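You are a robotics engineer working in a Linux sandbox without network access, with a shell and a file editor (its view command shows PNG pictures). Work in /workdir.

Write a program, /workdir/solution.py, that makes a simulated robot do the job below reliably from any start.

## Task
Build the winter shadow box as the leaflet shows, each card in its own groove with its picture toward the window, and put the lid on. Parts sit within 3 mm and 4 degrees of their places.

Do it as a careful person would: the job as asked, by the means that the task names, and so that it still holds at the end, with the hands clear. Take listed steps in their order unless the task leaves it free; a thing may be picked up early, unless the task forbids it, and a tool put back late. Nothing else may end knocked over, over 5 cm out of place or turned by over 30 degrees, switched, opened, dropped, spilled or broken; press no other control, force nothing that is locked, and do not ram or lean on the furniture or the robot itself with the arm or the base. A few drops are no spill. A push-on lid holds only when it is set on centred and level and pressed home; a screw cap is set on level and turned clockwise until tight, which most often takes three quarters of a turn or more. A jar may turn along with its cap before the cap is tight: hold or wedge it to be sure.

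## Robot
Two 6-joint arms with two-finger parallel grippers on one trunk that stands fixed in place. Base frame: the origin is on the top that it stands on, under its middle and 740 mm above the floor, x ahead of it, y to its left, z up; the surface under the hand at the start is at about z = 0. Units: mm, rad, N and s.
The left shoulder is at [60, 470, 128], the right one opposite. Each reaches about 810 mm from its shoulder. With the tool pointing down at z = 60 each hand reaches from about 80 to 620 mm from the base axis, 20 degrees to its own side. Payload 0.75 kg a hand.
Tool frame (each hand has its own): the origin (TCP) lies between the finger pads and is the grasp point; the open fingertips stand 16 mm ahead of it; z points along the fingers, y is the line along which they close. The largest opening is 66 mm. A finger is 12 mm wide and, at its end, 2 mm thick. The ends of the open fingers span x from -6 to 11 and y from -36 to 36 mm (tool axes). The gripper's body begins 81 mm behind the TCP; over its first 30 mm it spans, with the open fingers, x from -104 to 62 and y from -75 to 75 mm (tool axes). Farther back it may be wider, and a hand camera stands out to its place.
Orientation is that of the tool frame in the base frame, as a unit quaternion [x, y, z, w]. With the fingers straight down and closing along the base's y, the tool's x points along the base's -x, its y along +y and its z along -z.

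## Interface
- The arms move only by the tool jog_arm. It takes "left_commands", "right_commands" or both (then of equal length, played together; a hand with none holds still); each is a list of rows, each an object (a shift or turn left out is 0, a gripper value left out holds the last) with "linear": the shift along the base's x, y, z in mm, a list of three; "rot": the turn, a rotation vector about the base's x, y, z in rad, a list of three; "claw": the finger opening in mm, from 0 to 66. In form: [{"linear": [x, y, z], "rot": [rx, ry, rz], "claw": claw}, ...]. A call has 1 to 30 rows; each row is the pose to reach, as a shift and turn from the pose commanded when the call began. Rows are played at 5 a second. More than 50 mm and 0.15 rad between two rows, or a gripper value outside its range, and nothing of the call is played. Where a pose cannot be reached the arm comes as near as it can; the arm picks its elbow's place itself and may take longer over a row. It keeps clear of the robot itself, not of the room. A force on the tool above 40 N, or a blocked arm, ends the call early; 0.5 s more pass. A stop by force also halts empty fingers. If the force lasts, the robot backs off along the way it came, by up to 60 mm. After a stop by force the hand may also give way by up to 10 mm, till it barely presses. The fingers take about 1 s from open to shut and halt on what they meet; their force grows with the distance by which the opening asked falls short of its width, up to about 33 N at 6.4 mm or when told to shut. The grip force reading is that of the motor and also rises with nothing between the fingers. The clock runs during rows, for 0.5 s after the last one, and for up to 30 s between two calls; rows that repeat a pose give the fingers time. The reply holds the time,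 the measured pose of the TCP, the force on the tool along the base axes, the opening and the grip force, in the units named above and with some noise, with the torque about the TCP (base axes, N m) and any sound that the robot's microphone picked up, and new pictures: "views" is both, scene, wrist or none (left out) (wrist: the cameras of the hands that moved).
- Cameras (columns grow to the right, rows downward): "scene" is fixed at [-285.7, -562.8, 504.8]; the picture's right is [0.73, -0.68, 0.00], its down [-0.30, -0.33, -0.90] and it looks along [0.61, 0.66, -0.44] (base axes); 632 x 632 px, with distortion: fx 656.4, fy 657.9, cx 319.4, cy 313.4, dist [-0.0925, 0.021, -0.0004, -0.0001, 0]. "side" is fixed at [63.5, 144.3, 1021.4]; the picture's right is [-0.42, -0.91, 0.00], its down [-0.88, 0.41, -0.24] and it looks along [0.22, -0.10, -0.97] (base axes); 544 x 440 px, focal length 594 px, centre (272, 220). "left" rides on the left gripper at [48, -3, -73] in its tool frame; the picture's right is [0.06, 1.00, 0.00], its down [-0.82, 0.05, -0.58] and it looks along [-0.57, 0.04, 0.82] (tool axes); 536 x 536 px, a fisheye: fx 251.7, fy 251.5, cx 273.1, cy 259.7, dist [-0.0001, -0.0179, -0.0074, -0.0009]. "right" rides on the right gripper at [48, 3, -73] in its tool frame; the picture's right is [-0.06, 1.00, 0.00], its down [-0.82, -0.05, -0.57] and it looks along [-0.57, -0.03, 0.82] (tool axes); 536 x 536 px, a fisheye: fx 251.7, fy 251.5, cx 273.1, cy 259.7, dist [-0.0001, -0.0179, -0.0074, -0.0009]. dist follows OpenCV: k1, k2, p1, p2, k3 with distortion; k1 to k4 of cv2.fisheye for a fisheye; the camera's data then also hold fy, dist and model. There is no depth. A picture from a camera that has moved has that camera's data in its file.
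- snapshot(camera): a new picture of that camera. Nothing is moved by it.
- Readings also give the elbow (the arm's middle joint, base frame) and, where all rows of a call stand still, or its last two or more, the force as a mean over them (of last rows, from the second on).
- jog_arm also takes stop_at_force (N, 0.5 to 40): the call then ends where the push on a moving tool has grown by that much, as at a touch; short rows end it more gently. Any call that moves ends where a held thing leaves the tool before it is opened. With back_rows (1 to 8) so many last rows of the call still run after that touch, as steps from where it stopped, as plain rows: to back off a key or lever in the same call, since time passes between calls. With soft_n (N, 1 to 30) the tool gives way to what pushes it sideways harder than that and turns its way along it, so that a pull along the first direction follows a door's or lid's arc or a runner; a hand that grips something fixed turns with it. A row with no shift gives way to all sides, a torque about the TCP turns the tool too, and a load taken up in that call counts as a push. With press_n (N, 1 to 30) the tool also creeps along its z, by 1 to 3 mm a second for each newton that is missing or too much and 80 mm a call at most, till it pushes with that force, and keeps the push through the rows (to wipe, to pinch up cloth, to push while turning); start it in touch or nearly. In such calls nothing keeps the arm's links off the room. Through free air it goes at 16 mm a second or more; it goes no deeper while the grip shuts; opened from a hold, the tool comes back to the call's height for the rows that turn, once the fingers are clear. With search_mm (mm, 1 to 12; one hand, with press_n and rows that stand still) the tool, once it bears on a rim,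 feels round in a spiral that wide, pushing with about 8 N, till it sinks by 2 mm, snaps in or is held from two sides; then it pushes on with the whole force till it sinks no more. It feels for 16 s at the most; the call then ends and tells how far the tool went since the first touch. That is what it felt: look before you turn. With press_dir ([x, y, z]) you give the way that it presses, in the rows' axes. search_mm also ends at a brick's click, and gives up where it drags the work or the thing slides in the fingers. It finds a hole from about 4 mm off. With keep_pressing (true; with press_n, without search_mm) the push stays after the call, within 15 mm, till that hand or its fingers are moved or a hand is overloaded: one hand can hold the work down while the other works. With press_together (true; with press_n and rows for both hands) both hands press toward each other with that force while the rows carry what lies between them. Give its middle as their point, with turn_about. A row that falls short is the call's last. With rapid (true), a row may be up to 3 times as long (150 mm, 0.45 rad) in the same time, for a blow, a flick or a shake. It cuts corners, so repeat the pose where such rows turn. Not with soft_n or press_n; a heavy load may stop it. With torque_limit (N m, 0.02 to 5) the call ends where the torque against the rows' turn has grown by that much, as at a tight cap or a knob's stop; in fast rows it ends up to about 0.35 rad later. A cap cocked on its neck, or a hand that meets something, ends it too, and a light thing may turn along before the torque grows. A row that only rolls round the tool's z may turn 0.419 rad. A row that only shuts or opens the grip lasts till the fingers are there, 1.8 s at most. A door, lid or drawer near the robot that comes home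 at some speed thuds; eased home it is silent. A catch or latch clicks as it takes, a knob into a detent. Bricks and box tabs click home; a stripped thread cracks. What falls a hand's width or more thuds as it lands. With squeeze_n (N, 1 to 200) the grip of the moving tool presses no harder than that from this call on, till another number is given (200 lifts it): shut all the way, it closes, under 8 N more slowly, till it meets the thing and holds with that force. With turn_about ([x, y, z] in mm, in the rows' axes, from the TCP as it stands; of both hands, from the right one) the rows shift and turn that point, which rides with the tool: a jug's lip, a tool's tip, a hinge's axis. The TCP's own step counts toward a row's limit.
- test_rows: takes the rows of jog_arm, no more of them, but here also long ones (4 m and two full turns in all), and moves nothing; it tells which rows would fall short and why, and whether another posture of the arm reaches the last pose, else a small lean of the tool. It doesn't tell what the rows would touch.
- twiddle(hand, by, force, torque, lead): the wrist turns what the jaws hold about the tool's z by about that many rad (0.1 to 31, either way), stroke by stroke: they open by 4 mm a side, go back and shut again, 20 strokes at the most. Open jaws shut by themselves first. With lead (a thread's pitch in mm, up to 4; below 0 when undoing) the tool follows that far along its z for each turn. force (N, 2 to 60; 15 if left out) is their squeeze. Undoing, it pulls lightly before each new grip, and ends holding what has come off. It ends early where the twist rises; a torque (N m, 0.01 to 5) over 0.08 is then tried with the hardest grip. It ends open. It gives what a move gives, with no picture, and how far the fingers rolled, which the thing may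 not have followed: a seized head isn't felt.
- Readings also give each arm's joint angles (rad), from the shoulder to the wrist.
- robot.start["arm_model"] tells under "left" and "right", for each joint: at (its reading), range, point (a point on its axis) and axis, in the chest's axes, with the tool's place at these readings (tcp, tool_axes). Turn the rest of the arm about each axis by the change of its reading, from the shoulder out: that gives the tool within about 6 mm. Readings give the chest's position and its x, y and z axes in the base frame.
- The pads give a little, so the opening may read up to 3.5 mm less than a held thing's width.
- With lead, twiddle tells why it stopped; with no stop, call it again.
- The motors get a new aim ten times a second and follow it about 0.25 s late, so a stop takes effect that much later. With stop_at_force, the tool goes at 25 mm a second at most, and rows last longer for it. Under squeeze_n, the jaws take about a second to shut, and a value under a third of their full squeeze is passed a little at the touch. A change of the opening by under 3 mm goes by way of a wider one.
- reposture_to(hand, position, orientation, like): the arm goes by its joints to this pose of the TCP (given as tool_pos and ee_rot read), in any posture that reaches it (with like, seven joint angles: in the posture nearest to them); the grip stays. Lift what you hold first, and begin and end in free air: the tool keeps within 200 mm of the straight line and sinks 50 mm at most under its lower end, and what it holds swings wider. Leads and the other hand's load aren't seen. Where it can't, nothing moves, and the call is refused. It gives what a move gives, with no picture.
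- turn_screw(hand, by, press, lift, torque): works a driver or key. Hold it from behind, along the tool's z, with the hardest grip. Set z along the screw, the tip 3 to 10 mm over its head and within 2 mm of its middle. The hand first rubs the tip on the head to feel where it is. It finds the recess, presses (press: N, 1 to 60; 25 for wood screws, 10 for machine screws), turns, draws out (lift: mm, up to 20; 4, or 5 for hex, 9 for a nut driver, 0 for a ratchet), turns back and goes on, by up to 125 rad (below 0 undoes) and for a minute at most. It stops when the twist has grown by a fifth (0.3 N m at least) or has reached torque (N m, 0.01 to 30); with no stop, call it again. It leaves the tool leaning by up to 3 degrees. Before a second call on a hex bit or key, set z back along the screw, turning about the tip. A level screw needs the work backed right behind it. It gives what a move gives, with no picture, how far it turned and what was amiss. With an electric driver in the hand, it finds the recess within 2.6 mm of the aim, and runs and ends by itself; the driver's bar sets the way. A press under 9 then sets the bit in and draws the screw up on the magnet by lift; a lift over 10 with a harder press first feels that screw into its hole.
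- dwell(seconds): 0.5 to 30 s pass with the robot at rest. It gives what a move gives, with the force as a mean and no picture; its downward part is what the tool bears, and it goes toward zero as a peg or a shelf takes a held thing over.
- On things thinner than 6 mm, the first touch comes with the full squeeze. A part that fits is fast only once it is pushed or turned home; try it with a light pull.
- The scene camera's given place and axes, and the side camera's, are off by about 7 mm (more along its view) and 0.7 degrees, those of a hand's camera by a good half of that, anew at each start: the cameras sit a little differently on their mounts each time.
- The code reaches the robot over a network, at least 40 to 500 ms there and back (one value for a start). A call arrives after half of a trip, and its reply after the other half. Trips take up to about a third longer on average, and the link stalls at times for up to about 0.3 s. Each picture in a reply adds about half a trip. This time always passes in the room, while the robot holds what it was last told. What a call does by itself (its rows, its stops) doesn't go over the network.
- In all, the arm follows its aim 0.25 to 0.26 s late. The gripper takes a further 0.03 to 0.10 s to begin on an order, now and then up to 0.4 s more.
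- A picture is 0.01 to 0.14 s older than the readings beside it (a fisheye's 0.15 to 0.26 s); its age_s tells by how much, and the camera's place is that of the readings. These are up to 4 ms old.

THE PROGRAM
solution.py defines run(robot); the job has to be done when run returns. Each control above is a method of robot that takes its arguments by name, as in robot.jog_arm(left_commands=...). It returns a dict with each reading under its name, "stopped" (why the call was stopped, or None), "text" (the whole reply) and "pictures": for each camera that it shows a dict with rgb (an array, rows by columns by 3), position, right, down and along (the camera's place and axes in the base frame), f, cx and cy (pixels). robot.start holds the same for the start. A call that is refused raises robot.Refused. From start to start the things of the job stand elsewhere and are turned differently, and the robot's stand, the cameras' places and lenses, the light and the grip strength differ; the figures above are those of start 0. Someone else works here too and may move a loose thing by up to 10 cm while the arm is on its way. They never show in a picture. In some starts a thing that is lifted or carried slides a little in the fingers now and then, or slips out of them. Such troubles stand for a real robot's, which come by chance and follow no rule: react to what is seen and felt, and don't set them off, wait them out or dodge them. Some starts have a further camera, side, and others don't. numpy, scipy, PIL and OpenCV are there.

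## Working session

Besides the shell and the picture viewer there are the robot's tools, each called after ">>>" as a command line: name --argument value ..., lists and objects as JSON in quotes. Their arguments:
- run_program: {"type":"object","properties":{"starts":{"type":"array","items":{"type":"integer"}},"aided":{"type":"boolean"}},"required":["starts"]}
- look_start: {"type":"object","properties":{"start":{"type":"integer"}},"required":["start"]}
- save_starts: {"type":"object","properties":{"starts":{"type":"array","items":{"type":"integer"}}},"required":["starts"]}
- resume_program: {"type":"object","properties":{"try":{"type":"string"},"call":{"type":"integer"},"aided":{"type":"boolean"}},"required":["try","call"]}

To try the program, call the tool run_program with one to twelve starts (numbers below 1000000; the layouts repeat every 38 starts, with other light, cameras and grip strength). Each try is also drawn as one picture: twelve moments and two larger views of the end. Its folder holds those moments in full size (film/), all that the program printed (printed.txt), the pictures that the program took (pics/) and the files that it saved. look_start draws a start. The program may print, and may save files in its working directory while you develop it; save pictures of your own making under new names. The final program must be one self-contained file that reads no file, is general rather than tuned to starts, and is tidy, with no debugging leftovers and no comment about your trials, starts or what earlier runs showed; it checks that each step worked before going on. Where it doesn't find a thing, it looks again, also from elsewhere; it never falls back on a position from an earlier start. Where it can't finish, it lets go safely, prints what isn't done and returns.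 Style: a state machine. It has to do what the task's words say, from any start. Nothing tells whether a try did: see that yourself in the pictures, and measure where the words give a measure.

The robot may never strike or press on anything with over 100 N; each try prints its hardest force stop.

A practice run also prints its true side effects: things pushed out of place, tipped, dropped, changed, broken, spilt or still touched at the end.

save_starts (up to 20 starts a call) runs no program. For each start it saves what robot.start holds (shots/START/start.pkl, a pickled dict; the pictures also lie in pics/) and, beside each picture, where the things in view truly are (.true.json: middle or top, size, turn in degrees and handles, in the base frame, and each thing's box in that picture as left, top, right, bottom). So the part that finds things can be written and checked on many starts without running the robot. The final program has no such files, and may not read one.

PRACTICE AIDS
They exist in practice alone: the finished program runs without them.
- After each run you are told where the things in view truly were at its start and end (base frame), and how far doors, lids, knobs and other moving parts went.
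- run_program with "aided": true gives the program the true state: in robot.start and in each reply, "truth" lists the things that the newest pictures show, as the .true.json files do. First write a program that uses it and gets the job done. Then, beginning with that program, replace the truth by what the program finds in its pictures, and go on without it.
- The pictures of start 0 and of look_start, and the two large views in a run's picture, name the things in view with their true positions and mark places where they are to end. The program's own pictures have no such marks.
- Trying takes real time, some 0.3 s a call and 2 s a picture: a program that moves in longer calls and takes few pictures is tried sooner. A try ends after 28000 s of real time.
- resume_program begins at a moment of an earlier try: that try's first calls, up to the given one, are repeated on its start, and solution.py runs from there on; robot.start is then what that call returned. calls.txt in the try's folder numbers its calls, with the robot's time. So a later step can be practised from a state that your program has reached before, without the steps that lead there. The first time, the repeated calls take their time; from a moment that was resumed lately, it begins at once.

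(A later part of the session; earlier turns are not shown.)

>>> run_program --starts '[14,38,39,41,42,45,46,48,50,52,53,54]' --aided true

```text
start 14: the program ran to its end; ended at 1005 s after 414 calls; force stops 0; side effects: none; picture: runs/023_start14/film.png
truly, at the start (base frame, mm): shadow box case middle [380.0, 144.0, 67.0], turned 130.0 degrees; foil card middle [290.0, 376.0, 61.0], turned -67.0 degrees; sky card middle [313.0, -37.0, 61.0], turned -90.0 degrees; mountain card middle [179.0, 330.0, 61.0], turned -67.0 degrees; forest card middle [393.0, -37.0, 61.0], turned -90.0 degrees; village card middle [253.0, 361.0, 61.0], turned -67.0 degrees; snowman card middle [274.0, -37.0, 61.0], turned -90.0 degrees; tree card middle [354.0, -37.0, 61.0], turned -90.0 degrees; arch card middle [216.0, 345.0, 61.0], turned -67.0 degrees; shadow box lid middle [338.0, -189.0, 17.0], turned -179.0 degrees; slotted rack middle [332.0, -37.0, 10.0], turned -90.0 degrees; slotted rack middle [236.0, 354.0, 10.0], turned -67.0 degrees; leaflet middle [609.0, 110.0, 131.0], turned -93.0 degrees; letter u block middle [272.0, -331.0, 12.0], turned -93.0 degrees; lock bar middle [387.0, -324.0, 10.0], turned -90.0 degrees; letter r block middle [272.0, -393.0, 12.0], turned -97.0 degrees
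truly, at the end (base frame, mm): shadow box case middle [379.0, 146.0, 67.0], turned 131.0 degrees; foil card middle [350.0, 122.0, 75.0], turned 131.0 degrees; sky card middle [358.0, 129.0, 75.0], turned 131.0 degrees; mountain card middle [367.0, 136.0, 75.0], turned 131.0 degrees; forest card middle [375.0, 144.0, 75.0], turned 131.0 degrees; village card middle [383.0, 150.0, 75.0], turned 131.0 degrees; snowman card middle [391.0, 157.0, 75.0], turned 131.0 degrees; tree card middle [400.0, 165.0, 75.0], turned 131.0 degrees; arch card middle [408.0, 171.0, 75.0], turned 131.0 degrees; shadow box lid middle [379.0, 146.0, 145.0], turned 131.0 degrees; letter i block middle [270.0, -454.0, 12.0], turned -90.0 degrees; letter e block middle [352.0, -450.0, 12.0], turned -92.0 degrees; letter r block middle [272.0, -393.0, 12.0], turned -97.0 degrees; steel chase middle [312.0, -610.0, 8.0], turned -90.0 degrees; spacing block middle [347.0, -393.0, 9.0], turned -95.0 degrees; slotted rack middle [236.0, 354.0, 10.0], turned -67.0 degrees
The shadow box is built and closed. | push 0 insp 7 back 0 HO 4 setbacks []

start 38: the program ran to its end; ended at 813 s after 369 calls; force stops 0; side effects: none; picture: runs/023_start38/film.png
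truly, at the start (base frame, mm): shadow box case middle [263.0, 97.0, 67.0], turned 82.0 degrees; foil card middle [344.0, 322.0, 61.0], turned -82.0 degrees; sky card middle [284.0, -89.0, 61.0], turned -90.0 degrees; mountain card middle [225.0, 306.0, 61.0], turned -82.0 degrees; forest card middle [364.0, -89.0, 61.0], turned -90.0 degrees; village card middle [305.0, 317.0, 61.0], turned -82.0 degrees; snowman card middle [244.0, -90.0, 61.0], turned -90.0 degrees; tree card middle [324.0, -89.0, 61.0], turned -90.0 degrees; arch card middle [265.0, 311.0, 61.0], turned -82.0 degrees; shadow box lid middle [179.0, -256.0, 17.0], turned 16.0 degrees; slotted rack middle [303.0, -89.0, 10.0], turned -90.0 degrees; leaflet middle [558.0, 18.0, 131.0], turned -92.0 degrees; slotted rack middle [286.0, 314.0, 10.0], turned -82.0 degrees; lock bar middle [337.0, -374.0, 10.0], turned -90.0 degrees; letter u block middle [222.0, -381.0, 12.0], turned -93.0 degrees; letter e block middle [376.0, -442.0, 12.0], turned -87.0 degrees
truly, at the end (base frame, mm): shadow box case middle [263.0, 96.0, 67.0], turned 81.0 degrees; foil card middle [225.0, 101.0, 75.0], turned 81.0 degrees; sky card middle [236.0, 99.0, 75.0], turned 81.0 degrees; mountain card middle [247.0, 98.0, 75.0], turned 81.0 degrees; forest card middle [258.0, 96.0, 75.0], turned 81.0 degrees; village card middle [268.0, 94.0, 75.0], turned 81.0 degrees; snowman card middle [279.0, 93.0, 75.0], turned 81.0 degrees; tree card middle [290.0, 91.0, 75.0], turned 81.0 degrees; arch card middle [301.0, 89.0, 75.0], turned 81.0 degrees; shadow box lid middle [263.0, 95.0, 145.0], turned 82.0 degrees; letter i block middle [220.0, -504.0, 12.0], turned -90.0 degrees; letter e block middle [301.0, -500.0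, 12.0], turned -92.0 degrees; letter r block middle [222.0, -443.0, 12.0], turned -97.0 degrees; spacing block middle [297.0, -443.0, 9.0], turned -95.0 degrees; letter h block middle [377.0, -501.0, 12.0], turned -91.0 degrees; letter u block middle [222.0, -381.0, 12.0], turned -93.0 degrees
The shadow box is built and closed. | push 0 insp 1 back 0 HO 4 setbacks []

start 39: the program ran to its end; ended at 617 s after 298 calls; force stops 0; side effects: none; picture: runs/023_start39/film.png
truly, at the start (base frame, mm): shadow box case middle [293.0, 112.0, 67.0], turned 172.0 degrees; foil card middle [232.0, 294.0, 61.0], turned -80.0 degrees; sky card middle [210.0, -74.0, 61.0], turned -96.0 degrees; mountain card middle [113.0, 273.0, 61.0], turned -80.0 degrees; forest card middle [289.0, -82.0, 61.0], turned -96.0 degrees; village card middle [192.0, 287.0, 61.0], turned -80.0 degrees; snowman card middle [170.0, -70.0, 61.0], turned -96.0 degrees; tree card middle [250.0, -78.0, 61.0], turned -96.0 degrees; arch card middle [153.0, 280.0, 61.0], turned -80.0 degrees; shadow box lid middle [338.0, -264.0, 17.0], turned 90.0 degrees; slotted rack middle [228.0, -76.0, 10.0], turned -96.0 degrees; slotted rack middle [174.0, 284.0, 10.0], turned -80.0 degrees; leaflet middle [565.0, 126.0, 131.0], turned -86.0 degrees; lock bar middle [337.0, -374.0, 10.0], turned -90.0 degrees; letter u block middle [222.0, -381.0, 12.0], turned -93.0 degrees
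truly, at the end (base frame, mm): shadow box case middle [293.0, 112.0, 67.0], turned 172.0 degrees; foil card middle [288.0, 73.0, 75.0], turned 172.0 degrees; sky card middle [290.0, 85.0, 75.0], turned 172.0 degrees; mountain card middle [291.0, 95.0, 75.0], turned 172.0 degrees; forest card middle [293.0, 106.0, 75.0], turned 172.0 degrees; village card middle [294.0, 117.0, 75.0], turned 172.0 degrees; snowman card middle [295.0, 128.0, 75.0], turned 172.0 degrees; tree card middle [297.0, 139.0, 75.0], turned 172.0 degrees; arch card middle [298.0, 150.0, 75.0], turned 172.0 degrees; shadow box lid middle [294.0, 112.0, 145.0], turned 172.0 degrees; letter i block middle [220.0, -504.0, 12.0], turned -90.0 degrees; letter e block middle [301.0, -500.0, 12.0], turned -92.0 degrees; letter r block middle [222.0, -443.0, 12.0], turned -97.0 degrees; spacing block middle [297.0, -443.0, 9.0], turned -95.0 degrees; letter u block middle [222.0, -381.0, 12.0], turned -93.0 degrees; letter h block middle [377.0, -501.0, 12.0], turned -91.0 degrees
The shadow box is built and closed. | push 0 insp 0 back 0 HO 1 setbacks []

start 41: the program ran to its end; ended at 921 s after 479 calls; force stops 0; side effects: none; picture: runs/023_start41/film.png
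truly, at the start (base frame, mm): shadow box case middle [399.0, 144.0, 67.0], turned 21.0 degrees; foil card middle [294.0, 330.0, 61.0], turned -105.0 degrees; sky card middle [272.0, -27.0, 61.0], turned -90.0 degrees; mountain card middle [178.0, 362.0, 61.0], turned -105.0 degrees; forest card middle [352.0, -26.0, 61.0], turned -90.0 degrees; village card middle [255.0, 341.0, 61.0], turned -105.0 degrees; snowman card middle [232.0, -27.0, 61.0], turned -90.0 degrees; tree card middle [312.0, -26.0, 61.0], turned -90.0 degrees; arch card middle [217.0, 351.0, 61.0], turned -105.0 degrees; shadow box lid middle [335.0, -210.0, 17.0], turned -105.0 degrees; slotted rack middle [238.0, 346.0, 10.0], turned -105.0 degrees; letter i block middle [270.0, -454.0, 12.0], turned -90.0 degrees; letter e block middle [351.0, -450.0, 12.0], turned -92.0 degrees; letter r block middle [272.0, -393.0, 12.0], turned -97.0 degrees; spacing block middle [347.0, -393.0, 9.0], turned -95.0 degrees; letter h block middle [427.0, -451.0, 12.0], turned -91.0 degrees
truly, at the end (base frame, mm): shadow box case middle [398.0, 144.0, 67.0], turned 22.0 degrees; foil card middle [384.0, 180.0, 75.0], turned 22.0 degrees; sky card middle [388.0, 170.0, 75.0], turned 22.0 degrees; mountain card middle [392.0, 160.0, 75.0], turned 22.0 degrees; forest card middle [396.0, 150.0, 75.0], turned 22.0 degrees; village card middle [400.0, 139.0, 75.0], turned 22.0 degrees; snowman card middle [404.0, 129.0, 75.0], turned 22.0 degrees; tree card middle [408.0, 119.0, 75.0], turned 22.0 degrees; arch card middle [413.0, 109.0, 75.0], turned 22.0 degrees; shadow box lid middle [398.0, 144.0, 145.0], turned 22.0 degrees; letter i block middle [270.0, -454.0, 12.0], turned -90.0 degrees; letter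 r block middle [272.0, -393.0, 12.0], turned -97.0 degrees; letter e block middle [351.0, -450.0, 12.0], turned -92.0 degrees; steel chase middle [312.0, -610.0, 8.0], turned -90.0 degrees; spacing block middle [347.0, -393.0, 9.0], turned -95.0 degrees; slotted rack middle [238.0, 346.0, 10.0], turned -106.0 degrees
The shadow box is built and closed. | push 0 insp 10 back 2 HO 2 setbacks []

start 42: the program ran to its end; ended at 681 s after 325 calls; force stops 0; side effects: none; picture: runs/023_start42/film.png
truly, at the start (base frame, mm): shadow box case middle [219.0, 98.0, 67.0], turned -93.0 degrees; foil card middle [347.0, 288.0, 61.0], turned -120.0 degrees; sky card middle [263.0, -84.0, 61.0], turned -87.0 degrees; mountain card middle [243.0, 348.0, 61.0], turned -120.0 degrees; forest card middle [342.0, -79.0, 61.0], turned -87.0 degrees; village card middle [312.0, 308.0, 61.0], turned -120.0 degrees; snowman card middle [223.0, -86.0, 61.0], turned -87.0 degrees; tree card middle [303.0, -82.0, 61.0], turned -87.0 degrees; arch card middle [277.0, 328.0, 61.0], turned -120.0 degrees; shadow box lid middle [334.0, -257.0, 17.0], turned 166.0 degrees; slotted rack middle [296.0, 317.0, 10.0], turned -120.0 degrees; slotted rack middle [281.0, -83.0, 10.0], turned -87.0 degrees; leaflet middle [559.0, 91.0, 131.0], turned -89.0 degrees; lock bar middle [337.0, -374.0, 10.0], turned -90.0 degrees; letter u block middle [222.0, -381.0, 12.0], turned -93.0 degrees
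truly, at the end (base frame, mm): shadow box case middle [221.0, 98.0, 67.0], turned -92.0 degrees; foil card middle [259.0, 96.0, 75.0], turned -92.0 degrees; sky card middle [249.0, 97.0, 75.0], turned -92.0 degrees; mountain card middle [237.0, 97.0, 75.0], turned -92.0 degrees; forest card middle [226.0, 98.0, 75.0], turned -92.0 degrees; village card middle [215.0, 99.0, 75.0], turned -92.0 degrees; snowman card middle [204.0, 99.0, 75.0], turned -92.0 degrees; tree card middle [193.0, 99.0, 75.0], turned -92.0 degrees; arch card middle [182.0, 100.0, 75.0], turned -92.0 degrees; shadow box lid middle [220.0, 98.0, 145.0], turned -92.0 degrees; letter i block middle [220.0, -504.0, 12.0], turned -90.0 degrees; letter e block middle [301.0, -500.0, 12.0], turned -92.0 degrees; letter r block middle [222.0, -443.0, 12.0], turned -97.0 degrees; spacing block middle [297.0, -443.0, 9.0], turned -95.0 degrees; letter u block middle [222.0, -381.0, 12.0], turned -93.0 degrees; letter h block middle [377.0, -501.0, 12.0], turned -91.0 degrees
The shadow box is built and closed. | push 0 insp 1 back 0 HO 0 setbacks []

start 45: the program ran to its end; ended at 1024 s after 417 calls; force stops 0; side effects: none; picture: runs/023_start45/film.png
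truly, at the start (base frame, mm): shadow box case middle [411.0, 141.0, 67.0], turned 103.0 degrees; foil card middle [290.0, 309.0, 61.0], turned -80.0 degrees; sky card middle [190.0, 94.0, 60.0], turned -112.0 degrees; mountain card middle [172.0, 288.0, 61.0], turned -80.0 degrees; forest card middle [265.0, 63.0, 61.0], turned -112.0 degrees; village card middle [251.0, 302.0, 61.0], turned -80.0 degrees; snowman card middle [153.0, 109.0, 59.0], turned -112.0 degrees; tree card middle [227.0, 79.0, 61.0], turned -112.0 degrees; arch card middle [211.0, 295.0, 61.0], turned -80.0 degrees; shadow box lid middle [293.0, -194.0, 17.0], turned -46.0 degrees; letter i block middle [270.0, -454.0, 12.0], turned -90.0 degrees; letter e block middle [351.0, -450.0, 12.0], turned -92.0 degrees; letter r block middle [272.0, -393.0, 12.0], turned -97.0 degrees; slotted rack middle [232.0, 299.0, 10.0], turned -80.0 degrees; spacing block middle [347.0, -393.0, 9.0], turned -95.0 degrees; letter h block middle [427.0, -451.0, 12.0], turned -91.0 degrees
truly, at the end (base frame, mm): shadow box case middle [411.0, 144.0, 67.0], turned 102.0 degrees; foil card middle [373.0, 135.0, 75.0], turned 102.0 degrees; sky card middle [385.0, 138.0, 75.0], turned 102.0 degrees; mountain card middle [395.0, 140.0, 75.0], turned 102.0 degrees; forest card middle [406.0, 143.0, 75.0], turned 102.0 degrees; village card middle [416.0, 145.0, 75.0], turned 102.0 degrees; snowman card middle [428.0, 147.0, 75.0], turned 102.0 degrees; tree card middle [438.0, 149.0, 75.0], turned 102.0 degrees; arch card middle [448.0, 152.0, 75.0], turned 102.0 degrees; shadow box lid middle [412.0, 144.0, 145.0], turned -78.0 degrees; letter i block middle [270.0, -454.0, 12.0], turned -90.0 degrees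; letter r block middle [272.0, -393.0, 12.0], turned -97.0 degrees; letter e block middle [351.0, -450.0, 12.0], turned -92.0 degrees; steel chase middle [312.0, -610.0, 8.0], turned -90.0 degrees; spacing block middle [347.0, -393.0, 9.0], turned -95.0 degrees; letter u block middle [272.0, -331.0, 12.0], turned -93.0 degrees
The shadow box is built and closed. | push 0 insp 10 back 1 HO 0 setbacks []

start 46: the program ran to its end; ended at 904 s after 423 calls; force stops 0; side effects: none; picture: runs/023_start46/film.png
truly, at the start (base frame, mm): shadow box case middle [211.0, 98.0, 67.0], turned 106.0 degrees; foil card middle [349.0, 293.0, 61.0], turned -102.0 degrees; sky card middle [212.0, -95.0, 61.0], turned -86.0 degrees; mountain card middle [232.0, 319.0, 61.0], turned -102.0 degrees; forest card middle [292.0, -90.0, 61.0], turned -86.0 degrees; village card middle [310.0, 301.0, 61.0], turned -102.0 degrees; snowman card middle [172.0, -98.0, 61.0], turned -86.0 degrees; tree card middle [252.0, -92.0, 61.0], turned -86.0 degrees; arch card middle [271.0, 310.0, 61.0], turned -102.0 degrees; shadow box lid middle [268.0, -260.0, 17.0], turned -17.0 degrees; slotted rack middle [231.0, -94.0, 10.0], turned -86.0 degrees; slotted rack middle [292.0, 305.0, 10.0], turned -102.0 degrees; leaflet middle [556.0, 171.0, 131.0], turned -88.0 degrees; letter u block middle [222.0, -381.0, 12.0], turned -93.0 degrees; lock bar middle [337.0, -374.0, 10.0], turned -90.0 degrees; spacing block middle [297.0, -443.0, 9.0], turned -95.0 degrees
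truly, at the end (base frame, mm): shadow box case middle [215.0, 100.0, 67.0], turned 108.0 degrees; foil card middle [178.0, 88.0, 75.0], turned 108.0 degrees; sky card middle [188.0, 92.0, 75.0], turned 108.0 degrees; mountain card middle [199.0, 95.0, 75.0], turned 108.0 degrees; forest card middle [210.0, 99.0, 75.0], turned 108.0 degrees; village card middle [220.0, 102.0, 75.0], turned 108.0 degrees; snowman card middle [231.0, 105.0, 75.0], turned 108.0 degrees; tree card middle [241.0, 109.0, 75.0], turned 108.0 degrees; arch card middle [251.0, 112.0, 75.0], turned 108.0 degrees; shadow box lid middle [214.0, 100.0, 145.0], turned -72.0 degrees; letter i block middle [220.0, -504.0, 12.0], turned -90.0 degrees; letter e block middle [302.0, -500.0, 12.0], turned -92.0 degrees; letter r block middle [222.0, -443.0, 12.0], turned -97.0 degrees; spacing block middle [297.0, -443.0, 9.0], turned -95.0 degrees; letter u block middle [222.0, -381.0, 12.0], turned -93.0 degrees; letter h block middle [377.0, -501.0, 12.0], turned -91.0 degrees
The shadow box is built and closed. | push 0 insp 6 back 0 HO 4 setbacks []

start 48: the program ran to its end; ended at 804 s after 392 calls; force stops 0; side effects: none; picture: runs/023_start48/film.png
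truly, at the start (base frame, mm): shadow box case middle [97.0, 150.0, 66.0], turned -37.0 degrees; foil card middle [358.0, 341.0, 61.0], turned -70.0 degrees; sky card middle [302.0, 0.0, 61.0], turned -112.0 degrees; mountain card middle [245.0, 300.0, 61.0], turned -70.0 degrees; forest card middle [376.0, -30.0, 61.0], turned -112.0 degrees; village card middle [320.0, 327.0, 61.0], turned -70.0 degrees; snowman card middle [265.0, 15.0, 61.0], turned -112.0 degrees; tree card middle [339.0, -15.0, 61.0], turned -112.0 degrees; arch card middle [282.0, 314.0, 61.0], turned -70.0 degrees; shadow box lid middle [446.0, -215.0, 17.0], turned 11.0 degrees; slotted rack middle [303.0, 321.0, 10.0], turned -70.0 degrees; leaflet middle [580.0, 161.0, 131.0], turned -89.0 degrees; letter e block middle [301.0, -450.0, 12.0], turned -92.0 degrees; letter h block middle [377.0, -451.0, 12.0], turned -91.0 degrees; letter i block middle [220.0, -454.0, 12.0], turned -90.0 degrees; spacing block middle [297.0, -393.0, 9.0], turned -95.0 degrees
truly, at the end (base frame, mm): shadow box case middle [98.0, 150.0, 66.0], turned -37.0 degrees; foil card middle [121.0, 181.0, 74.0], turned -37.0 degrees; sky card middle [115.0, 173.0, 74.0], turned -37.0 degrees; mountain card middle [109.0, 164.0, 74.0], turned -37.0 degrees; forest card middle [101.0, 155.0, 74.0], turned -37.0 degrees; village card middle [95.0, 146.0, 74.0], turned -37.0 degrees; snowman card middle [88.0, 137.0, 74.0], turned -37.0 degrees; tree card middle [81.0, 128.0, 74.0], turned -37.0 degrees; arch card middle [75.0, 120.0, 74.0], turned -37.0 degrees; shadow box lid middle [98.0, 151.0, 144.0], turned 143.0 degrees; letter e block middle [301.0, -450.0, 12.0], turned -92.0 degrees; letter i block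 middle [220.0, -454.0, 12.0], turned -90.0 degrees; steel chase middle [262.0, -610.0, 8.0], turned -90.0 degrees; letter r block middle [222.0, -393.0, 12.0], turned -97.0 degrees; spacing block middle [297.0, -393.0, 9.0], turned -95.0 degrees; letter h block middle [377.0, -451.0, 12.0], turned -91.0 degrees
The shadow box is built and closed. | push 0 insp 9 back 1 HO 0 setbacks []

start 50: the program ran to its end; ended at 688 s after 353 calls; force stops 0; side effects: none; picture: runs/023_start50/film.png
truly, at the start (base frame, mm): shadow box case middle [312.0, 143.0, 67.0], turned 11.0 degrees; foil card middle [382.0, 347.0, 61.0], turned -85.0 degrees; sky card middle [200.0, -22.0, 61.0], turned -91.0 degrees; mountain card middle [263.0, 336.0, 61.0], turned -85.0 degrees; forest card middle [280.0, -23.0, 61.0], turned -91.0 degrees; village card middle [342.0, 343.0, 61.0], turned -85.0 degrees; snowman card middle [161.0, -21.0, 61.0], turned -91.0 degrees; tree card middle [241.0, -22.0, 61.0], turned -91.0 degrees; arch card middle [302.0, 339.0, 61.0], turned -85.0 degrees; shadow box lid middle [250.0, -201.0, 17.0], turned 93.0 degrees; slotted rack middle [219.0, -22.0, 10.0], turned -91.0 degrees; slotted rack middle [324.0, 341.0, 10.0], turned -85.0 degrees; leaflet middle [553.0, 166.0, 131.0], turned -91.0 degrees; lock bar middle [337.0, -324.0, 10.0], turned -90.0 degrees; letter u block middle [222.0, -331.0, 12.0], turned -93.0 degrees
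truly, at the end (base frame, mm): shadow box case middle [311.0, 143.0, 67.0], turned 11.0 degrees; foil card middle [304.0, 181.0, 75.0], turned 11.0 degrees; sky card middle [306.0, 170.0, 75.0], turned 11.0 degrees; mountain card middle [308.0, 159.0, 75.0], turned 11.0 degrees; forest card middle [310.0, 149.0, 75.0], turned 11.0 degrees; village card middle [312.0, 138.0, 75.0], turned 11.0 degrees; snowman card middle [314.0, 127.0, 75.0], turned 11.0 degrees; tree card middle [316.0, 116.0, 75.0], turned 11.0 degrees; arch card middle [318.0, 105.0, 75.0], turned 11.0 degrees; shadow box lid middle [312.0, 143.0, 145.0], turned 11.0 degrees; letter i block middle [220.0, -454.0, 12.0], turned -90.0 degrees; letter e block middle [302.0, -450.0, 12.0], turned -92.0 degrees; letter r block middle [222.0, -393.0, 12.0], turned -97.0 degrees; steel chase middle [262.0, -610.0, 8.0], turned -90.0 degrees; spacing block middle [297.0, -393.0, 9.0], turned -95.0 degrees; letter h block middle [377.0, -451.0, 12.0], turned -91.0 degrees
The shadow box is built and closed. | push 0 insp 4 back 0 HO 0 setbacks []

start 52: the program ran to its end; ended at 1004 s after 428 calls; force stops 0; side effects: none; picture: runs/023_start52/film.png
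truly, at the start (base frame, mm): shadow box case middle [380.0, 144.0, 67.0], turned 130.0 degrees; foil card middle [290.0, 376.0, 61.0], turned -67.0 degrees; sky card middle [313.0, -37.0, 61.0], turned -90.0 degrees; mountain card middle [179.0, 330.0, 61.0], turned -67.0 degrees; forest card middle [393.0, -37.0, 61.0], turned -90.0 degrees; village card middle [253.0, 361.0, 61.0], turned -67.0 degrees; snowman card middle [274.0, -37.0, 61.0], turned -90.0 degrees; tree card middle [354.0, -37.0, 61.0], turned -90.0 degrees; arch card middle [216.0, 345.0, 61.0], turned -67.0 degrees; shadow box lid middle [338.0, -189.0, 17.0], turned -179.0 degrees; slotted rack middle [332.0, -37.0, 10.0], turned -90.0 degrees; slotted rack middle [236.0, 354.0, 10.0], turned -67.0 degrees; leaflet middle [609.0, 110.0, 131.0], turned -93.0 degrees; lock bar middle [387.0, -324.0, 10.0], turned -90.0 degrees; letter u block middle [272.0, -331.0, 12.0], turned -93.0 degrees; spacing block middle [347.0, -393.0, 9.0], turned -95.0 degrees
truly, at the end (base frame, mm): shadow box case middle [315.0, 194.0, 67.0], turned 133.0 degrees; foil card middle [287.0, 169.0, 75.0], turned 133.0 degrees; sky card middle [295.0, 176.0, 75.0], turned 133.0 degrees; mountain card middle [303.0, 183.0, 75.0], turned 133.0 degrees; forest card middle [311.0, 191.0, 75.0], turned 133.0 degrees; village card middle [319.0, 198.0, 75.0], turned 133.0 degrees; snowman card middle [327.0, 205.0, 75.0], turned 133.0 degrees; tree card middle [335.0, 213.0, 75.0], turned 133.0 degrees; arch card middle [343.0, 221.0, 75.0], turned 133.0 degrees; shadow box lid middle [316.0, 194.0, 145.0], turned -47.0 degrees; letter i block middle [270.0, -454.0, 12.0], turned -90.0 degrees; letter e block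 middle [352.0, -450.0, 12.0], turned -92.0 degrees; letter r block middle [272.0, -393.0, 12.0], turned -97.0 degrees; steel chase middle [312.0, -610.0, 8.0], turned -90.0 degrees; spacing block middle [347.0, -393.0, 9.0], turned -95.0 degrees; slotted rack middle [234.0, 354.0, 10.0], turned -67.0 degrees
The shadow box is built and closed. | push 0 insp 4 back 0 HO 4 setbacks ['the case is not where it was']

start 53: the program ran to its end; ended at 590 s after 305 calls; force stops 0; side effects: none; picture: runs/023_start53/film.png
truly, at the start (base frame, mm): shadow box case middle [174.0, 96.0, 66.0], turned -175.0 degrees; foil card middle [248.0, 303.0, 61.0], turned -88.0 degrees; sky card middle [184.0, -93.0, 61.0], turned -77.0 degrees; mountain card middle [128.0, 300.0, 61.0], turned -88.0 degrees; forest card middle [262.0, -75.0, 61.0], turned -77.0 degrees; village card middle [208.0, 302.0, 61.0], turned -88.0 degrees; snowman card middle [145.0, -102.0, 61.0], turned -77.0 degrees; tree card middle [223.0, -84.0, 61.0], turned -77.0 degrees; arch card middle [168.0, 301.0, 61.0], turned -88.0 degrees; shadow box lid middle [330.0, -262.0, 17.0], turned -167.0 degrees; slotted rack middle [202.0, -89.0, 10.0], turned -77.0 degrees; slotted rack middle [189.0, 302.0, 10.0], turned -88.0 degrees; leaflet middle [561.0, 120.0, 131.0], turned -86.0 degrees; lock bar middle [337.0, -374.0, 10.0], turned -90.0 degrees; letter u block middle [222.0, -381.0, 12.0], turned -93.0 degrees; letter e block middle [376.0, -442.0, 12.0], turned -87.0 degrees
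truly, at the end (base frame, mm): shadow box case middle [174.0, 97.0, 66.0], turned -176.0 degrees; foil card middle [177.0, 58.0, 74.0], turned -176.0 degrees; sky card middle [176.0, 69.0, 74.0], turned -176.0 degrees; mountain card middle [175.0, 80.0, 74.0], turned -176.0 degrees; forest card middle [175.0, 92.0, 74.0], turned -176.0 degrees; village card middle [173.0, 103.0, 74.0], turned -176.0 degrees; snowman card middle [173.0, 113.0, 74.0], turned -176.0 degrees; tree card middle [172.0, 124.0, 74.0], turned -176.0 degrees; arch card middle [171.0, 136.0, 74.0], turned -176.0 degrees; shadow box lid middle [173.0, 96.0, 144.0], turned -176.0 degrees; letter i block middle [220.0, -504.0, 12.0], turned -90.0 degrees; letter e block middle [302.0, -500.0, 12.0], turned -92.0 degrees; letter r block middle [222.0, -443.0, 12.0], turned -97.0 degrees; spacing block middle [297.0, -443.0, 9.0], turned -95.0 degrees; letter h block middle [377.0, -501.0, 12.0], turned -91.0 degrees; letter u block middle [222.0, -381.0, 12.0], turned -93.0 degrees
The shadow box is built and closed. | push 0 insp 1 back 0 HO 0 setbacks []

start 54: the program ran to its end; ended at 572 s after 301 calls; force stops 0; side effects: none; picture: runs/023_start54/film.png
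truly, at the start (base frame, mm): shadow box case middle [219.0, 270.0, 67.0], turned -11.0 degrees; foil card middle [320.0, 468.0, 61.0], turned -72.0 degrees; sky card middle [281.0, 46.0, 61.0], turned -59.0 degrees; mountain card middle [207.0, 430.0, 61.0], turned -72.0 degrees; forest card middle [349.0, 87.0, 61.0], turned -59.0 degrees; village card middle [282.0, 456.0, 61.0], turned -72.0 degrees; snowman card middle [246.0, 26.0, 61.0], turned -59.0 degrees; tree card middle [315.0, 67.0, 61.0], turned -59.0 degrees; arch card middle [247.0, 445.0, 61.0], turned -72.0 degrees; shadow box lid middle [280.0, -127.0, 17.0], turned -176.0 degrees; spacing bar middle [329.0, -510.0, 8.0], turned -90.0 degrees; leaflet middle [526.0, -510.0, 131.0], turned -90.0 degrees; steel chase middle [212.0, -510.0, 8.0], turned -90.0 degrees; letter h block middle [327.0, -351.0, 12.0], turned -91.0 degrees; letter e block middle [251.0, -350.0, 12.0], turned -92.0 degrees; letter i block middle [170.0, -354.0, 12.0], turned -90.0 degrees
truly, at the end (base frame, mm): shadow box case middle [221.0, 272.0, 67.0], turned -14.0 degrees; foil card middle [230.0, 309.0, 75.0], turned -14.0 degrees; sky card middle [228.0, 299.0, 75.0], turned -14.0 degrees; mountain card middle [225.0, 288.0, 75.0], turned -14.0 degrees; forest card middle [222.0, 278.0, 75.0], turned -14.0 degrees; village card middle [219.0, 267.0, 75.0], turned -14.0 degrees; snowman card middle [217.0, 256.0, 75.0], turned -14.0 degrees; tree card middle [214.0, 245.0, 75.0], turned -14.0 degrees; arch card middle [211.0, 235.0, 75.0], turned -14.0 degrees; shadow box lid middle [221.0, 272.0, 145.0], turned 166.0 degrees; steel chase middle [212.0, -510.0, 8.0], turned -90.0 degrees; slotted rack middle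 [264.0, 450.0, 10.0], turned -72.0 degrees; spacing bar middle [329.0, -510.0, 8.0], turned -90.0 degrees; letter e block middle [251.0, -350.0, 12.0], turned -92.0 degrees; letter i block middle [170.0, -354.0, 12.0], turned -90.0 degrees; letter h block middle [327.0, -351.0, 12.0], turned -91.0 degrees
The shadow box is built and closed. | push 0 insp 2 back 0 HO 0 setbacks []
```

```bash
cd /workdir && ls && wc -l src/*.py solution.py && cat tools/build.py && ls runs | tail -20
```

```text
exp
pics
runs
shots
solution.py
src
src_old1
src_old2
src_old3
src_old4
start0
tools
v
    95 src/a_geom.py
   291 src/b_vision.py
   108 src/c_shapes.py
    81 src/d_chain.py
   139 src/e_belief.py
   185 src/f_arm.py
   305 src/g_room.py
   111 src/h_cards.py
   157 src/i_plan.py
   616 src/j_job.py
    65 src/z_dev.py
  2153 solution.py
  4306 total
import sys,glob
s=''.join(open(f).read() for f in sorted(glob.glob('/workdir/src/[a-y]_*.py')))
if len(sys.argv)==1: s=''.join(l for l in s.splitlines(True) if not l.rstrip().endswith('#D'))
else:
    s=s.replace('\ndef run(robot):','\ndef job_run(robot):')+open('/workdir/src/z_dev.py').read()
    if sys.argv[1]!='dev': s+='\n\n'+open(sys.argv[1]).read()
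compile(s,'solution.py','exec'); open('/workdir/solution.py','w').write(s); print(s.count('\n'),'lines')
021_start5
021_start9
022_start40
022_start43
022_start44
022_start47
022_start49
022_start51
023_start14
023_start38
023_start39
023_start41
023_start42
023_start45
023_start46
023_start48
023_start50
023_start52
023_start53
023_start54
```

```bash
cd /workdir && cat src/a_geom.py src/b_vision.py
```

```text
from collections import namedtuple
from contextlib import suppress
from itertools import product

import cv2
import numpy as np
from scipy.optimize import linear_sum_assignment
from scipy.spatial.transform import Rotation
from scipy.special import ndtr

X, Y, Z = np.eye(3)
DEG = np.pi / 180


# ------------------------------------------------------------------ poses (4 x 4, mm)

def pose(p=(0, 0, 0), R=None):
    T = np.eye(4)
    T[:3, 3] = p
    if R is not None:
        T[:3, :3] = R
    return T


def turn(rotvec):
    return pose(R=cv2.Rodrigues(np.array(rotvec, float))[0])


def inv(T):
    return pose(-T[:3, :3].T @ T[:3, 3], T[:3, :3].T)


def apply(T, points):
    return np.asarray(points, float) @ T[:3, :3].T + T[:3, 3]


def from_six(v):
    """Pose from a shift and a rotation vector."""
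    return pose(v[:3]) @ turn(v[3:6])


def to_six(T):
    return np.r_[T[:3, 3], Rotation.from_matrix(T[:3, :3]).as_rotvec()]


def gap(T, goal):
    """Shift and turn, along the base axes, that take T to goal."""
    return np.r_[goal[:3, 3] - T[:3, 3], Rotation.from_matrix(goal[:3, :3] @ T[:3, :3].T).as_rotvec()]


def shifted(T, six):
    return pose(T[:3, 3] + six[:3], (turn(six[3:]) @ T)[:3, :3])


def between(T, goal, part):
    return shifted(T, part * gap(T, goal))


def raised(T, height):
    return pose(height * Z) @ T


def about(point, rotvec):
    """A turn about a point."""
    return pose(point) @ turn(rotvec) @ pose(-np.asarray(point, float))


def adjoint(T):
    """Takes a small shift and turn in T's own axes to the axes that T is given in."""
    A = np.kron(np.eye(2), T[:3, :3])
    A[:3, 3:] = np.cross(T[:3, 3], T[:3, :3].T).T
    return A


def standing(x, y, yaw, z=0.0):
    return pose((x, y, z)) @ turn(yaw * Z)


def yaw_of(T):
    return np.arctan2(T[1, 0], T[0, 0])


def nearest_rotation(M):
    u, _, vt = np.linalg.svd(np.asarray(M, float))
    return u @ vt


def unit(v):
    return v / (np.linalg.norm(v, axis=-1, keepdims=True) + 1e-12)



def grid(*ticks):
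    """All combinations of the ticks, one to a row."""
    return np.array(np.meshgrid(*ticks, indexing="ij")).reshape(len(ticks), -1).T

# ------------------------------------------------------------------ pictures and edge fitting

class Picture:
    """A hand camera's picture with its lens, and a mask of the part that shows the room."""

    def __init__(self, data):
        self.rgb = np.asarray(data["rgb"])
        self.focal = np.array([data["f"], data.get("fy", data["f"])], float)
        self.centre = np.array([data["cx"], data["cy"]], float)
        self.dist = np.asarray(data["dist"], float)
        axes = np.array([data["right"], data["down"], data["along"]], float).T
        self.read_pose = pose(data["position"], nearest_rotation(axes))
        self.log = np.log(cv2.GaussianBlur(self.rgb.astype(np.float32), (0, 0), 0.7) + 25)
        rows, cols = np.indices(self.rgb.shape[:2])
        height, width = rows.shape
        self.free = np.hypot(rows - height / 2, cols - width / 2) < 0.5 * min(rows.shape) - 12
        self.free &= np.hypot(rows - self.centre[1], cols - self.centre[0]) < 0.5 * min(rows.shape) - 8

    def leave_out(self, outlines):
        """Takes polygons, given in the camera's frame, out of the free part of the picture."""
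        covered = np.zeros(self.free.shape, np.uint8)
        for corners in outlines:
            ends = np.roll(corners, -1, axis=0)
            dense = np.linspace(corners, ends, 30, axis=1).reshape(-1, 3)
            cv2.fillPoly(covered, [np.round(self.project(dense)).astype(np.int32)], 1)
        self.free &= cv2.dilate(covered, np.ones((9, 9), np.uint8)) == 0

    def project(self, points):
        """Pixels of points given in the camera's frame."""
        radius = np.hypot(points[..., 0], points[..., 1]) + 1e-9
        angle = np.minimum(np.arctan2(radius, points[..., 2]), 1.35)
        k, a2 = self.dist, angle * angle
        scale = angle * (1 + a2 * (k[0] + a2 * (k[1] + a2 * (k[2] + a2 * k[3])))) / radius
        return points[..., :2] * scale[..., None] * self.focal + self.centre

    def inside(self, mask, uv):
        col = np.clip(np.round(uv[..., 0]).astype(int), 0, mask.shape[1] - 1)
        row = np.clip(np.round(uv[..., 1]).astype(int), 0, mask.shape[0] - 1)
        return mask[row, col]

    @staticmethod
    def sample(image, uv):
        uv = uv.astype(np.float32)
        return cv2.remap(image, uv[..., 0], uv[..., 1], cv2.INTER_LINEAR, borderMode=cv2.BORDER_REPLICATE)

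    def slopes(self, uv, normal, reach, step=0.5):
        """Change of log colour per pixel along each normal, within reach of uv."""
        offsets = np.arange(-reach - step, reach + 1.5 * step, step)
        line = uv[:, None] + offsets[None, :, None] * normal[:, None]
        along = normal[:, None, ::-1] * [0.8, -0.8]
        ahead, behind = line + 0.6 * normal[:, None], line - 0.6 * normal[:, None]
        change = sum(self.sample(self.log, ahead + s * along) - self.sample(self.log, behind + s * along)
                     for s in (-1, 1))
        return offsets, change / 2.4


Edge = namedtuple("Edge", "a b bright tag mode facing", defaults=(None, "", None, None))
Fit = namedtuple("Fit", "pose modes score support information")


class Shape:
    """Straight edges of a thing, the boxes that may hide them, and ways in which it may deform.

    An edge's `bright` points to its brighter side where that is known. Its `mode` maps
    points to their shifts per unit of each deformation. With `facing` it shows only from that side.
    """

    def __init__(self, edges, boxes=(), mode_spread=(), spacing=3.0):
        self.edges, self.mode_spread = edges, np.array(mode_spread, float)
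        self.boxes = np.array(boxes, float).reshape(-1, 2, 3)
        points, along, bright, tags, modes, index = [], [], [], [], [], []
        for i, edge in enumerate(edges):
            a, span = np.array(edge.a, float), np.subtract(edge.b, edge.a)
            count = max(1, int(round(np.linalg.norm(span) / spacing)))
            run = a + np.outer((np.arange(count) + 0.5) / count, span)
            points.append(run)
            along += [span / count] * count
            bright += [np.zeros(3) if edge.bright is None else edge.bright] * count
            tags += [edge.tag] * count
            index += [i] * count
            modes.append(edge.mode(run) if edge.mode else np.zeros((count, len(self.mode_spread), 3)))
        self.points, self.modes = np.concatenate(points), np.concatenate(modes)
        self.along, self.bright = np.array(along, float), np.array(bright, float)
        self.tags, self.index = np.array(tags), np.array(index)
        self.facing = np.array([np.zeros(3) if e.facing is None else e.facing for e in edges])[self.index]

    def bent(self, modes):
        return self.points + np.einsum("nkj,k->nj", self.modes, modes)

    def strokes(self, T, modes):
        """The two ends of each edge."""
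        points = apply(T, self.bent(modes))
        return [points[self.index == i][[0, -1]] for i in range(len(self.edges))]


def hidden(points, eye, boxes, skin=0.2):
    """Which points lie behind one of the axis-parallel boxes, seen from eye."""
    if not len(boxes):
        return np.zeros(len(points), bool)
    ray = eye - points
    ray = np.where(np.abs(ray) < 1e-9, 1e-9, ray)[:, None]
    near, far = (boxes[None, :, 0] + skin - points[:, None]) / ray, (boxes[None, :, 1] - skin - points[:, None]) / ray
    enter, leave = np.minimum(near, far).max(2), np.maximum(near, far).min(2)
    return ((enter < leave) & (leave > 0) & (enter < 1)).any(1)


Sight = namedtuple("Sight", "index uv normal sign weight")


def sight(pic, shape, T, modes, blockers=()):
    """Where the visible edge points of a shape at pose T (camera frame) fall in the picture."""
    points = shape.bent(modes)
    seen = apply(T, points)
    uv = pic.project(seen)
    ok = pic.inside(pic.free, uv)
    ok &= (unit(inv(T)[:3, 3] - points) * shape.facing).sum(1) > -0.06
    ok[ok] = ~hidden(shape.points[ok], inv(T)[:3, 3], shape.boxes)
    for frame, boxes in blockers:
        ok[ok] = ~hidden(apply(inv(frame), seen[ok]), inv(frame)[:3, 3], boxes)
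    index = np.nonzero(ok)[0]
    seen, uv = seen[index], uv[index]
    tangent = (pic.project(seen + 0.1 * shape.along[index] @ T[:3, :3].T) - uv) * 10
    normal = unit(tangent)[:, ::-1] * [1, -1]
    sign = ((pic.project(seen + 0.1 * shape.bright[index] @ T[:3, :3].T) - uv) * normal).sum(1) * 10
    sign = np.where(np.abs(sign) > 0.15, np.sign(sign), 0)
    return Sight(index, uv, normal, sign, np.minimum(np.linalg.norm(tangent, axis=1) / 3, 1.5))


def edge_strength(pic, view, reach):
    offsets, slope = pic.slopes(view.uv, view.normal, reach)
    strength = np.sqrt((slope ** 2).mean(2) + 2 * slope.var(2))
    wrong_way = view.sign[:, None] * slope.mean(2) < 0
    return offsets, np.where(wrong_way, 0, strength)


def edge_peaks(pic, view, reach):
    """Sub-pixel offsets and trust (0 to 1) of all edges that cross each point's normal."""
    offsets, strength = edge_strength(pic, view, reach)
    left, mid, right = strength[:, :-2], strength[:, 1:-1], strength[:, 2:]
    peak = (mid > left) & (mid >= right) & (mid > 0.012)
    fine = np.clip(0.25 * (left - right) / np.minimum(left - 2 * mid + right, -1e-9), -0.25, 0.25)
    return offsets[1:-1] + fine, np.where(peak, mid ** 2 / (mid ** 2 + 0.035 ** 2), 0)


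def image_jacobian(pic, shape, T, modes, view):
    """Pixels along the normals per shift and turn of the shape (own axes) and per deformation."""
    points = shape.bent(modes)[view.index]
    seen = apply(T, points)
    per_mm = np.stack([((pic.project(seen + 0.01 * T[:3, k]) - view.uv) * view.normal).sum(1) * 100
                       for k in range(3)], 1)
    return np.hstack([per_mm, np.cross(points, per_mm), np.einsum("nkj,nj->nk", shape.modes[view.index], per_mm)])


def assess(pic, shape, T, modes, blockers=()):
    """For each tag, how much of its edges is met in the picture and how much is in view."""
    view = sight(pic, shape, T, modes, blockers)
    if not len(view.index):
        return {}
    found, trust = edge_peaks(pic, view, 1.5)
    match = (trust * np.exp(-0.5 * (found / 0.7) ** 2)).max(1) * view.weight
    tags = shape.tags[view.index]
    return {tag: np.array([match[tags == tag].sum(), view.weight[tags == tag].sum()]) for tag in set(tags)}


def evidence(support):
    return sum(met - 0.45 * shown for met, shown in support.values())


def fit_shape(pic, shape, start, modes, prior, reaches=(3, 2, 1.5), blockers=()):
    """Moves a shape from its start pose (camera frame) onto the picture's edges.

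    prior is (pose, 6 x 6 information in that pose's own axes). The fit's information is
    what the edges alone tell about the pose.
    """
    T, count = start, len(shape.mode_spread)
    pull = np.zeros((6 + count, 6 + count))
    pull[:6, :6], pull[6:, 6:] = prior[1], np.diag(shape.mode_spread ** -2.0)
    for reach in reaches:
        view = sight(pic, shape, T, modes, blockers)
        if len(view.index) < 8:
            return Fit(T, modes, 0.0, {}, np.zeros((6, 6)))
        found, trust = edge_peaks(pic, view, reach)
        J = image_jacobian(pic, shape, T, modes, view)
        away, step = np.r_[to_six(inv(prior[0]) @ T), modes], np.zeros(6 + count)
        for width in reach * np.array([0.7, 0.55, 0.45, 0.35, 0.3, 0.3]):
            liking = trust * np.exp(-0.5 * ((found - (J @ step)[:, None]) / width) ** 2)
            best = liking.argmax(1)[:, None]
            target = np.take_along_axis(found, best, 1)[:, 0]
            weight = np.take_along_axis(liking, best, 1)[:, 0] * view.weight / (0.5 + width) ** 2
            total = J.T @ (J * weight[:, None]) + pull
            step = np.linalg.solve(total, J.T @ (weight * target) - pull @ away)
        T, modes = T @ from_six(step), modes + step[6:]
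    support = assess(pic, shape, T, modes, blockers)
    met, shown = sum(support.values(), np.zeros(2))
    return Fit(T, modes, met / (shown + 10), support, np.linalg.inv(np.linalg.inv(total)[:6, :6]) - prior[1])


def likely_poses(pic, shape, start, modes, covariance, blockers=(), keep=3):
    """Starts for a fit: poses and deformations near start under which many edges are met."""
    view = sight(pic, shape, start, modes, blockers)
    if len(view.index) < 8:
        return []
    J = image_jacobian(pic, shape, start, modes, view)
    root = np.zeros((J.shape[1],) * 2)
    root[:6, :6], root[6:, 6:] = np.linalg.cholesky(covariance), np.diag(shape.mode_spread)
    wander = np.linalg.norm(J @ root, axis=1)
    reach = int(np.clip(2.5 * np.percentile(wander, 80), 4, 24))
    found, trust = edge_peaks(pic, view, reach)
    trust = (trust * view.weight[:, None]).astype(np.float32)
    dice, rows = np.random.default_rng(0), np.arange(len(J))
    tries = dice.normal(size=(1500, len(root)))
    for blur in (2.5, 1.8, 1.3, 1.0, 0.8):
        bell = np.exp(-0.5 * (np.arange(-14, 15) * 0.5 / blur) ** 2)
        table = np.pad(np.max([np.roll(trust, k - 14, 1) * b for k, b in enumerate(bell) if b > 0.05], 0), ((0, 0), (1, 1)))
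        moves = (tries @ (J @ root).T).astype(np.float32)
        columns = np.clip(2 * (moves + reach) + 1.5, 0, table.shape[1] - 1).astype(int)
        worth = table[rows, columns].sum(1) / view.weight.sum() - 0.002 * (tries ** 2).sum(1)
        leaders = []
        for i in np.argsort(-worth)[:300]:
            if len(leaders) < 4 * keep and all(np.abs(moves[i] - moves[j]).mean() > 1.0 for j in leaders):
                leaders.append(i)
        narrow = np.linalg.inv((J @ root).T @ (J @ root) / (len(J) * (0.5 * blur) ** 2) + 4 * np.eye(len(root)))
        jitter = dice.normal(size=(len(leaders), 80, len(root))) @ np.linalg.cholesky(narrow).T
        jitter[:, 0] = 0
        best, tries = tries[leaders], (tries[leaders][:, None] + jitter).reshape(-1, len(root))
    return [(start @ from_six(step), modes + step[6:]) for step in best[:keep] @ root.T]


def best_fit(pic, shape, start, modes, information, blockers=()):
    """The best of several fits within what information leaves open round start."""
    starts = [(start, modes)] + likely_poses(pic, shape, start, modes, np.linalg.inv(information), blockers)
    return max((fit_shape(pic, shape, T, bend, (start, information), blockers=blockers) for T, bend in starts),
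               key=lambda fit: fit.score)


def spread(mm, degrees, about=(0, 0, 0)):
    """Information of a pose that is known to so many mm and degrees about a point of its own."""
    lever = np.eye(6)
    lever[:3, 3:] = np.cross(np.eye(3), about).T
    sigma = np.r_[np.broadcast_to(mm, 3), np.broadcast_to(degrees, 3) * DEG]
    return lever.T @ np.diag(sigma ** -2.0) @ lever


def sweep(pic, camera, level, centre, radius, yaws, keep=4, cell=2.5):
    """Poses on the table, within radius of centre, at which some level edges match best."""
    half = int((radius + 115) / cell)
    size, rim = 2 * half + 1, int(112 / cell)
    ticks = (np.arange(size) - half) * cell
    east, north = np.meshgrid(ticks + centre[0], ticks + centre[1])
    layers = {}
    for height in {e.a[2] for e in level}:
        uv = pic.project(apply(inv(camera), np.dstack([east, north, np.full_like(east, height)])))
        flat = cv2.GaussianBlur(pic.sample(pic.log, uv), (0, 0), 0.8)
        layers[height] = np.dstack([flat, pic.inside(pic.free, uv).astype(np.float32)])
    found = []
    for yaw in yaws:
        warp = cv2.getRotationMatrix2D((half, half), yaw / DEG, 1.0)
        maps = {}
        for height, layer in layers.items():
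            turned = cv2.warpAffine(layer, warp, (size, size))
            colour, free = np.ascontiguousarray(turned[..., :3]), turned[..., 3] > 0.99
            slope = [cv2.Sobel(colour, cv2.CV_32F, 1 - k, k, scale=0.125) for k in (0, 1)]
            grey = [cv2.transform(s, np.full((1, 3), 1 / 3, np.float32)) for s in slope]
            power = [3 * cv2.transform(s * s, np.full((1, 3), 1 / 3, np.float32)) - 2 * g * g
                     for s, g in zip(slope, grey)]
            for k in (0, 1):
                clear = np.maximum(power[k] - 3 * power[1 - k], 0) / (power[k] + 0.02 ** 2)
                for sign in (-1, 0, 1):
                    answer = cv2.dilate(clear * (sign * grey[k] >= 0), np.ones((3, 3), np.uint8))
                    maps[height, k, sign] = np.cumsum(np.where(free, answer, np.float32(0.25)), axis=k)
        total, length = 0, 0
        for e in level:
            low, high = np.round(np.sort([e.a[:2], e.b[:2]], axis=0) / cell).astype(int)
            k = int(high[0] - low[0] > high[1] - low[1])
            sums = maps[e.a[2], k, 0 if e.bright is None else int(np.sign(e.bright[k]))]
            total = total + (sums[rim + high[1]:size - rim + high[1], rim + high[0]:size - rim + high[0]]
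                             - sums[rim + low[1]:size - rim + low[1], rim + low[0]:size - rim + low[0]])
            length += (high - low).max()
        for _ in range(3):
            row, col = np.unravel_index(total.argmax(), total.shape)
            place = standing(*centre[:2], yaw) @ pose((ticks[rim + col], ticks[rim + row], 0))
            found.append((total[row, col] / length, place))
            total[max(row - 4, 0):row + 5, max(col - 4, 0):col + 5] = 0
    chosen = []
    for score, place in sorted(found, key=lambda item: -item[0]):
        if len(chosen) < keep and all(np.linalg.norm(gap(place, other) / [6, 6, 6, 1, 1, 7 * DEG]) > 1
                                      for _, other in chosen):
            chosen.append((score, place))
    return chosen
```

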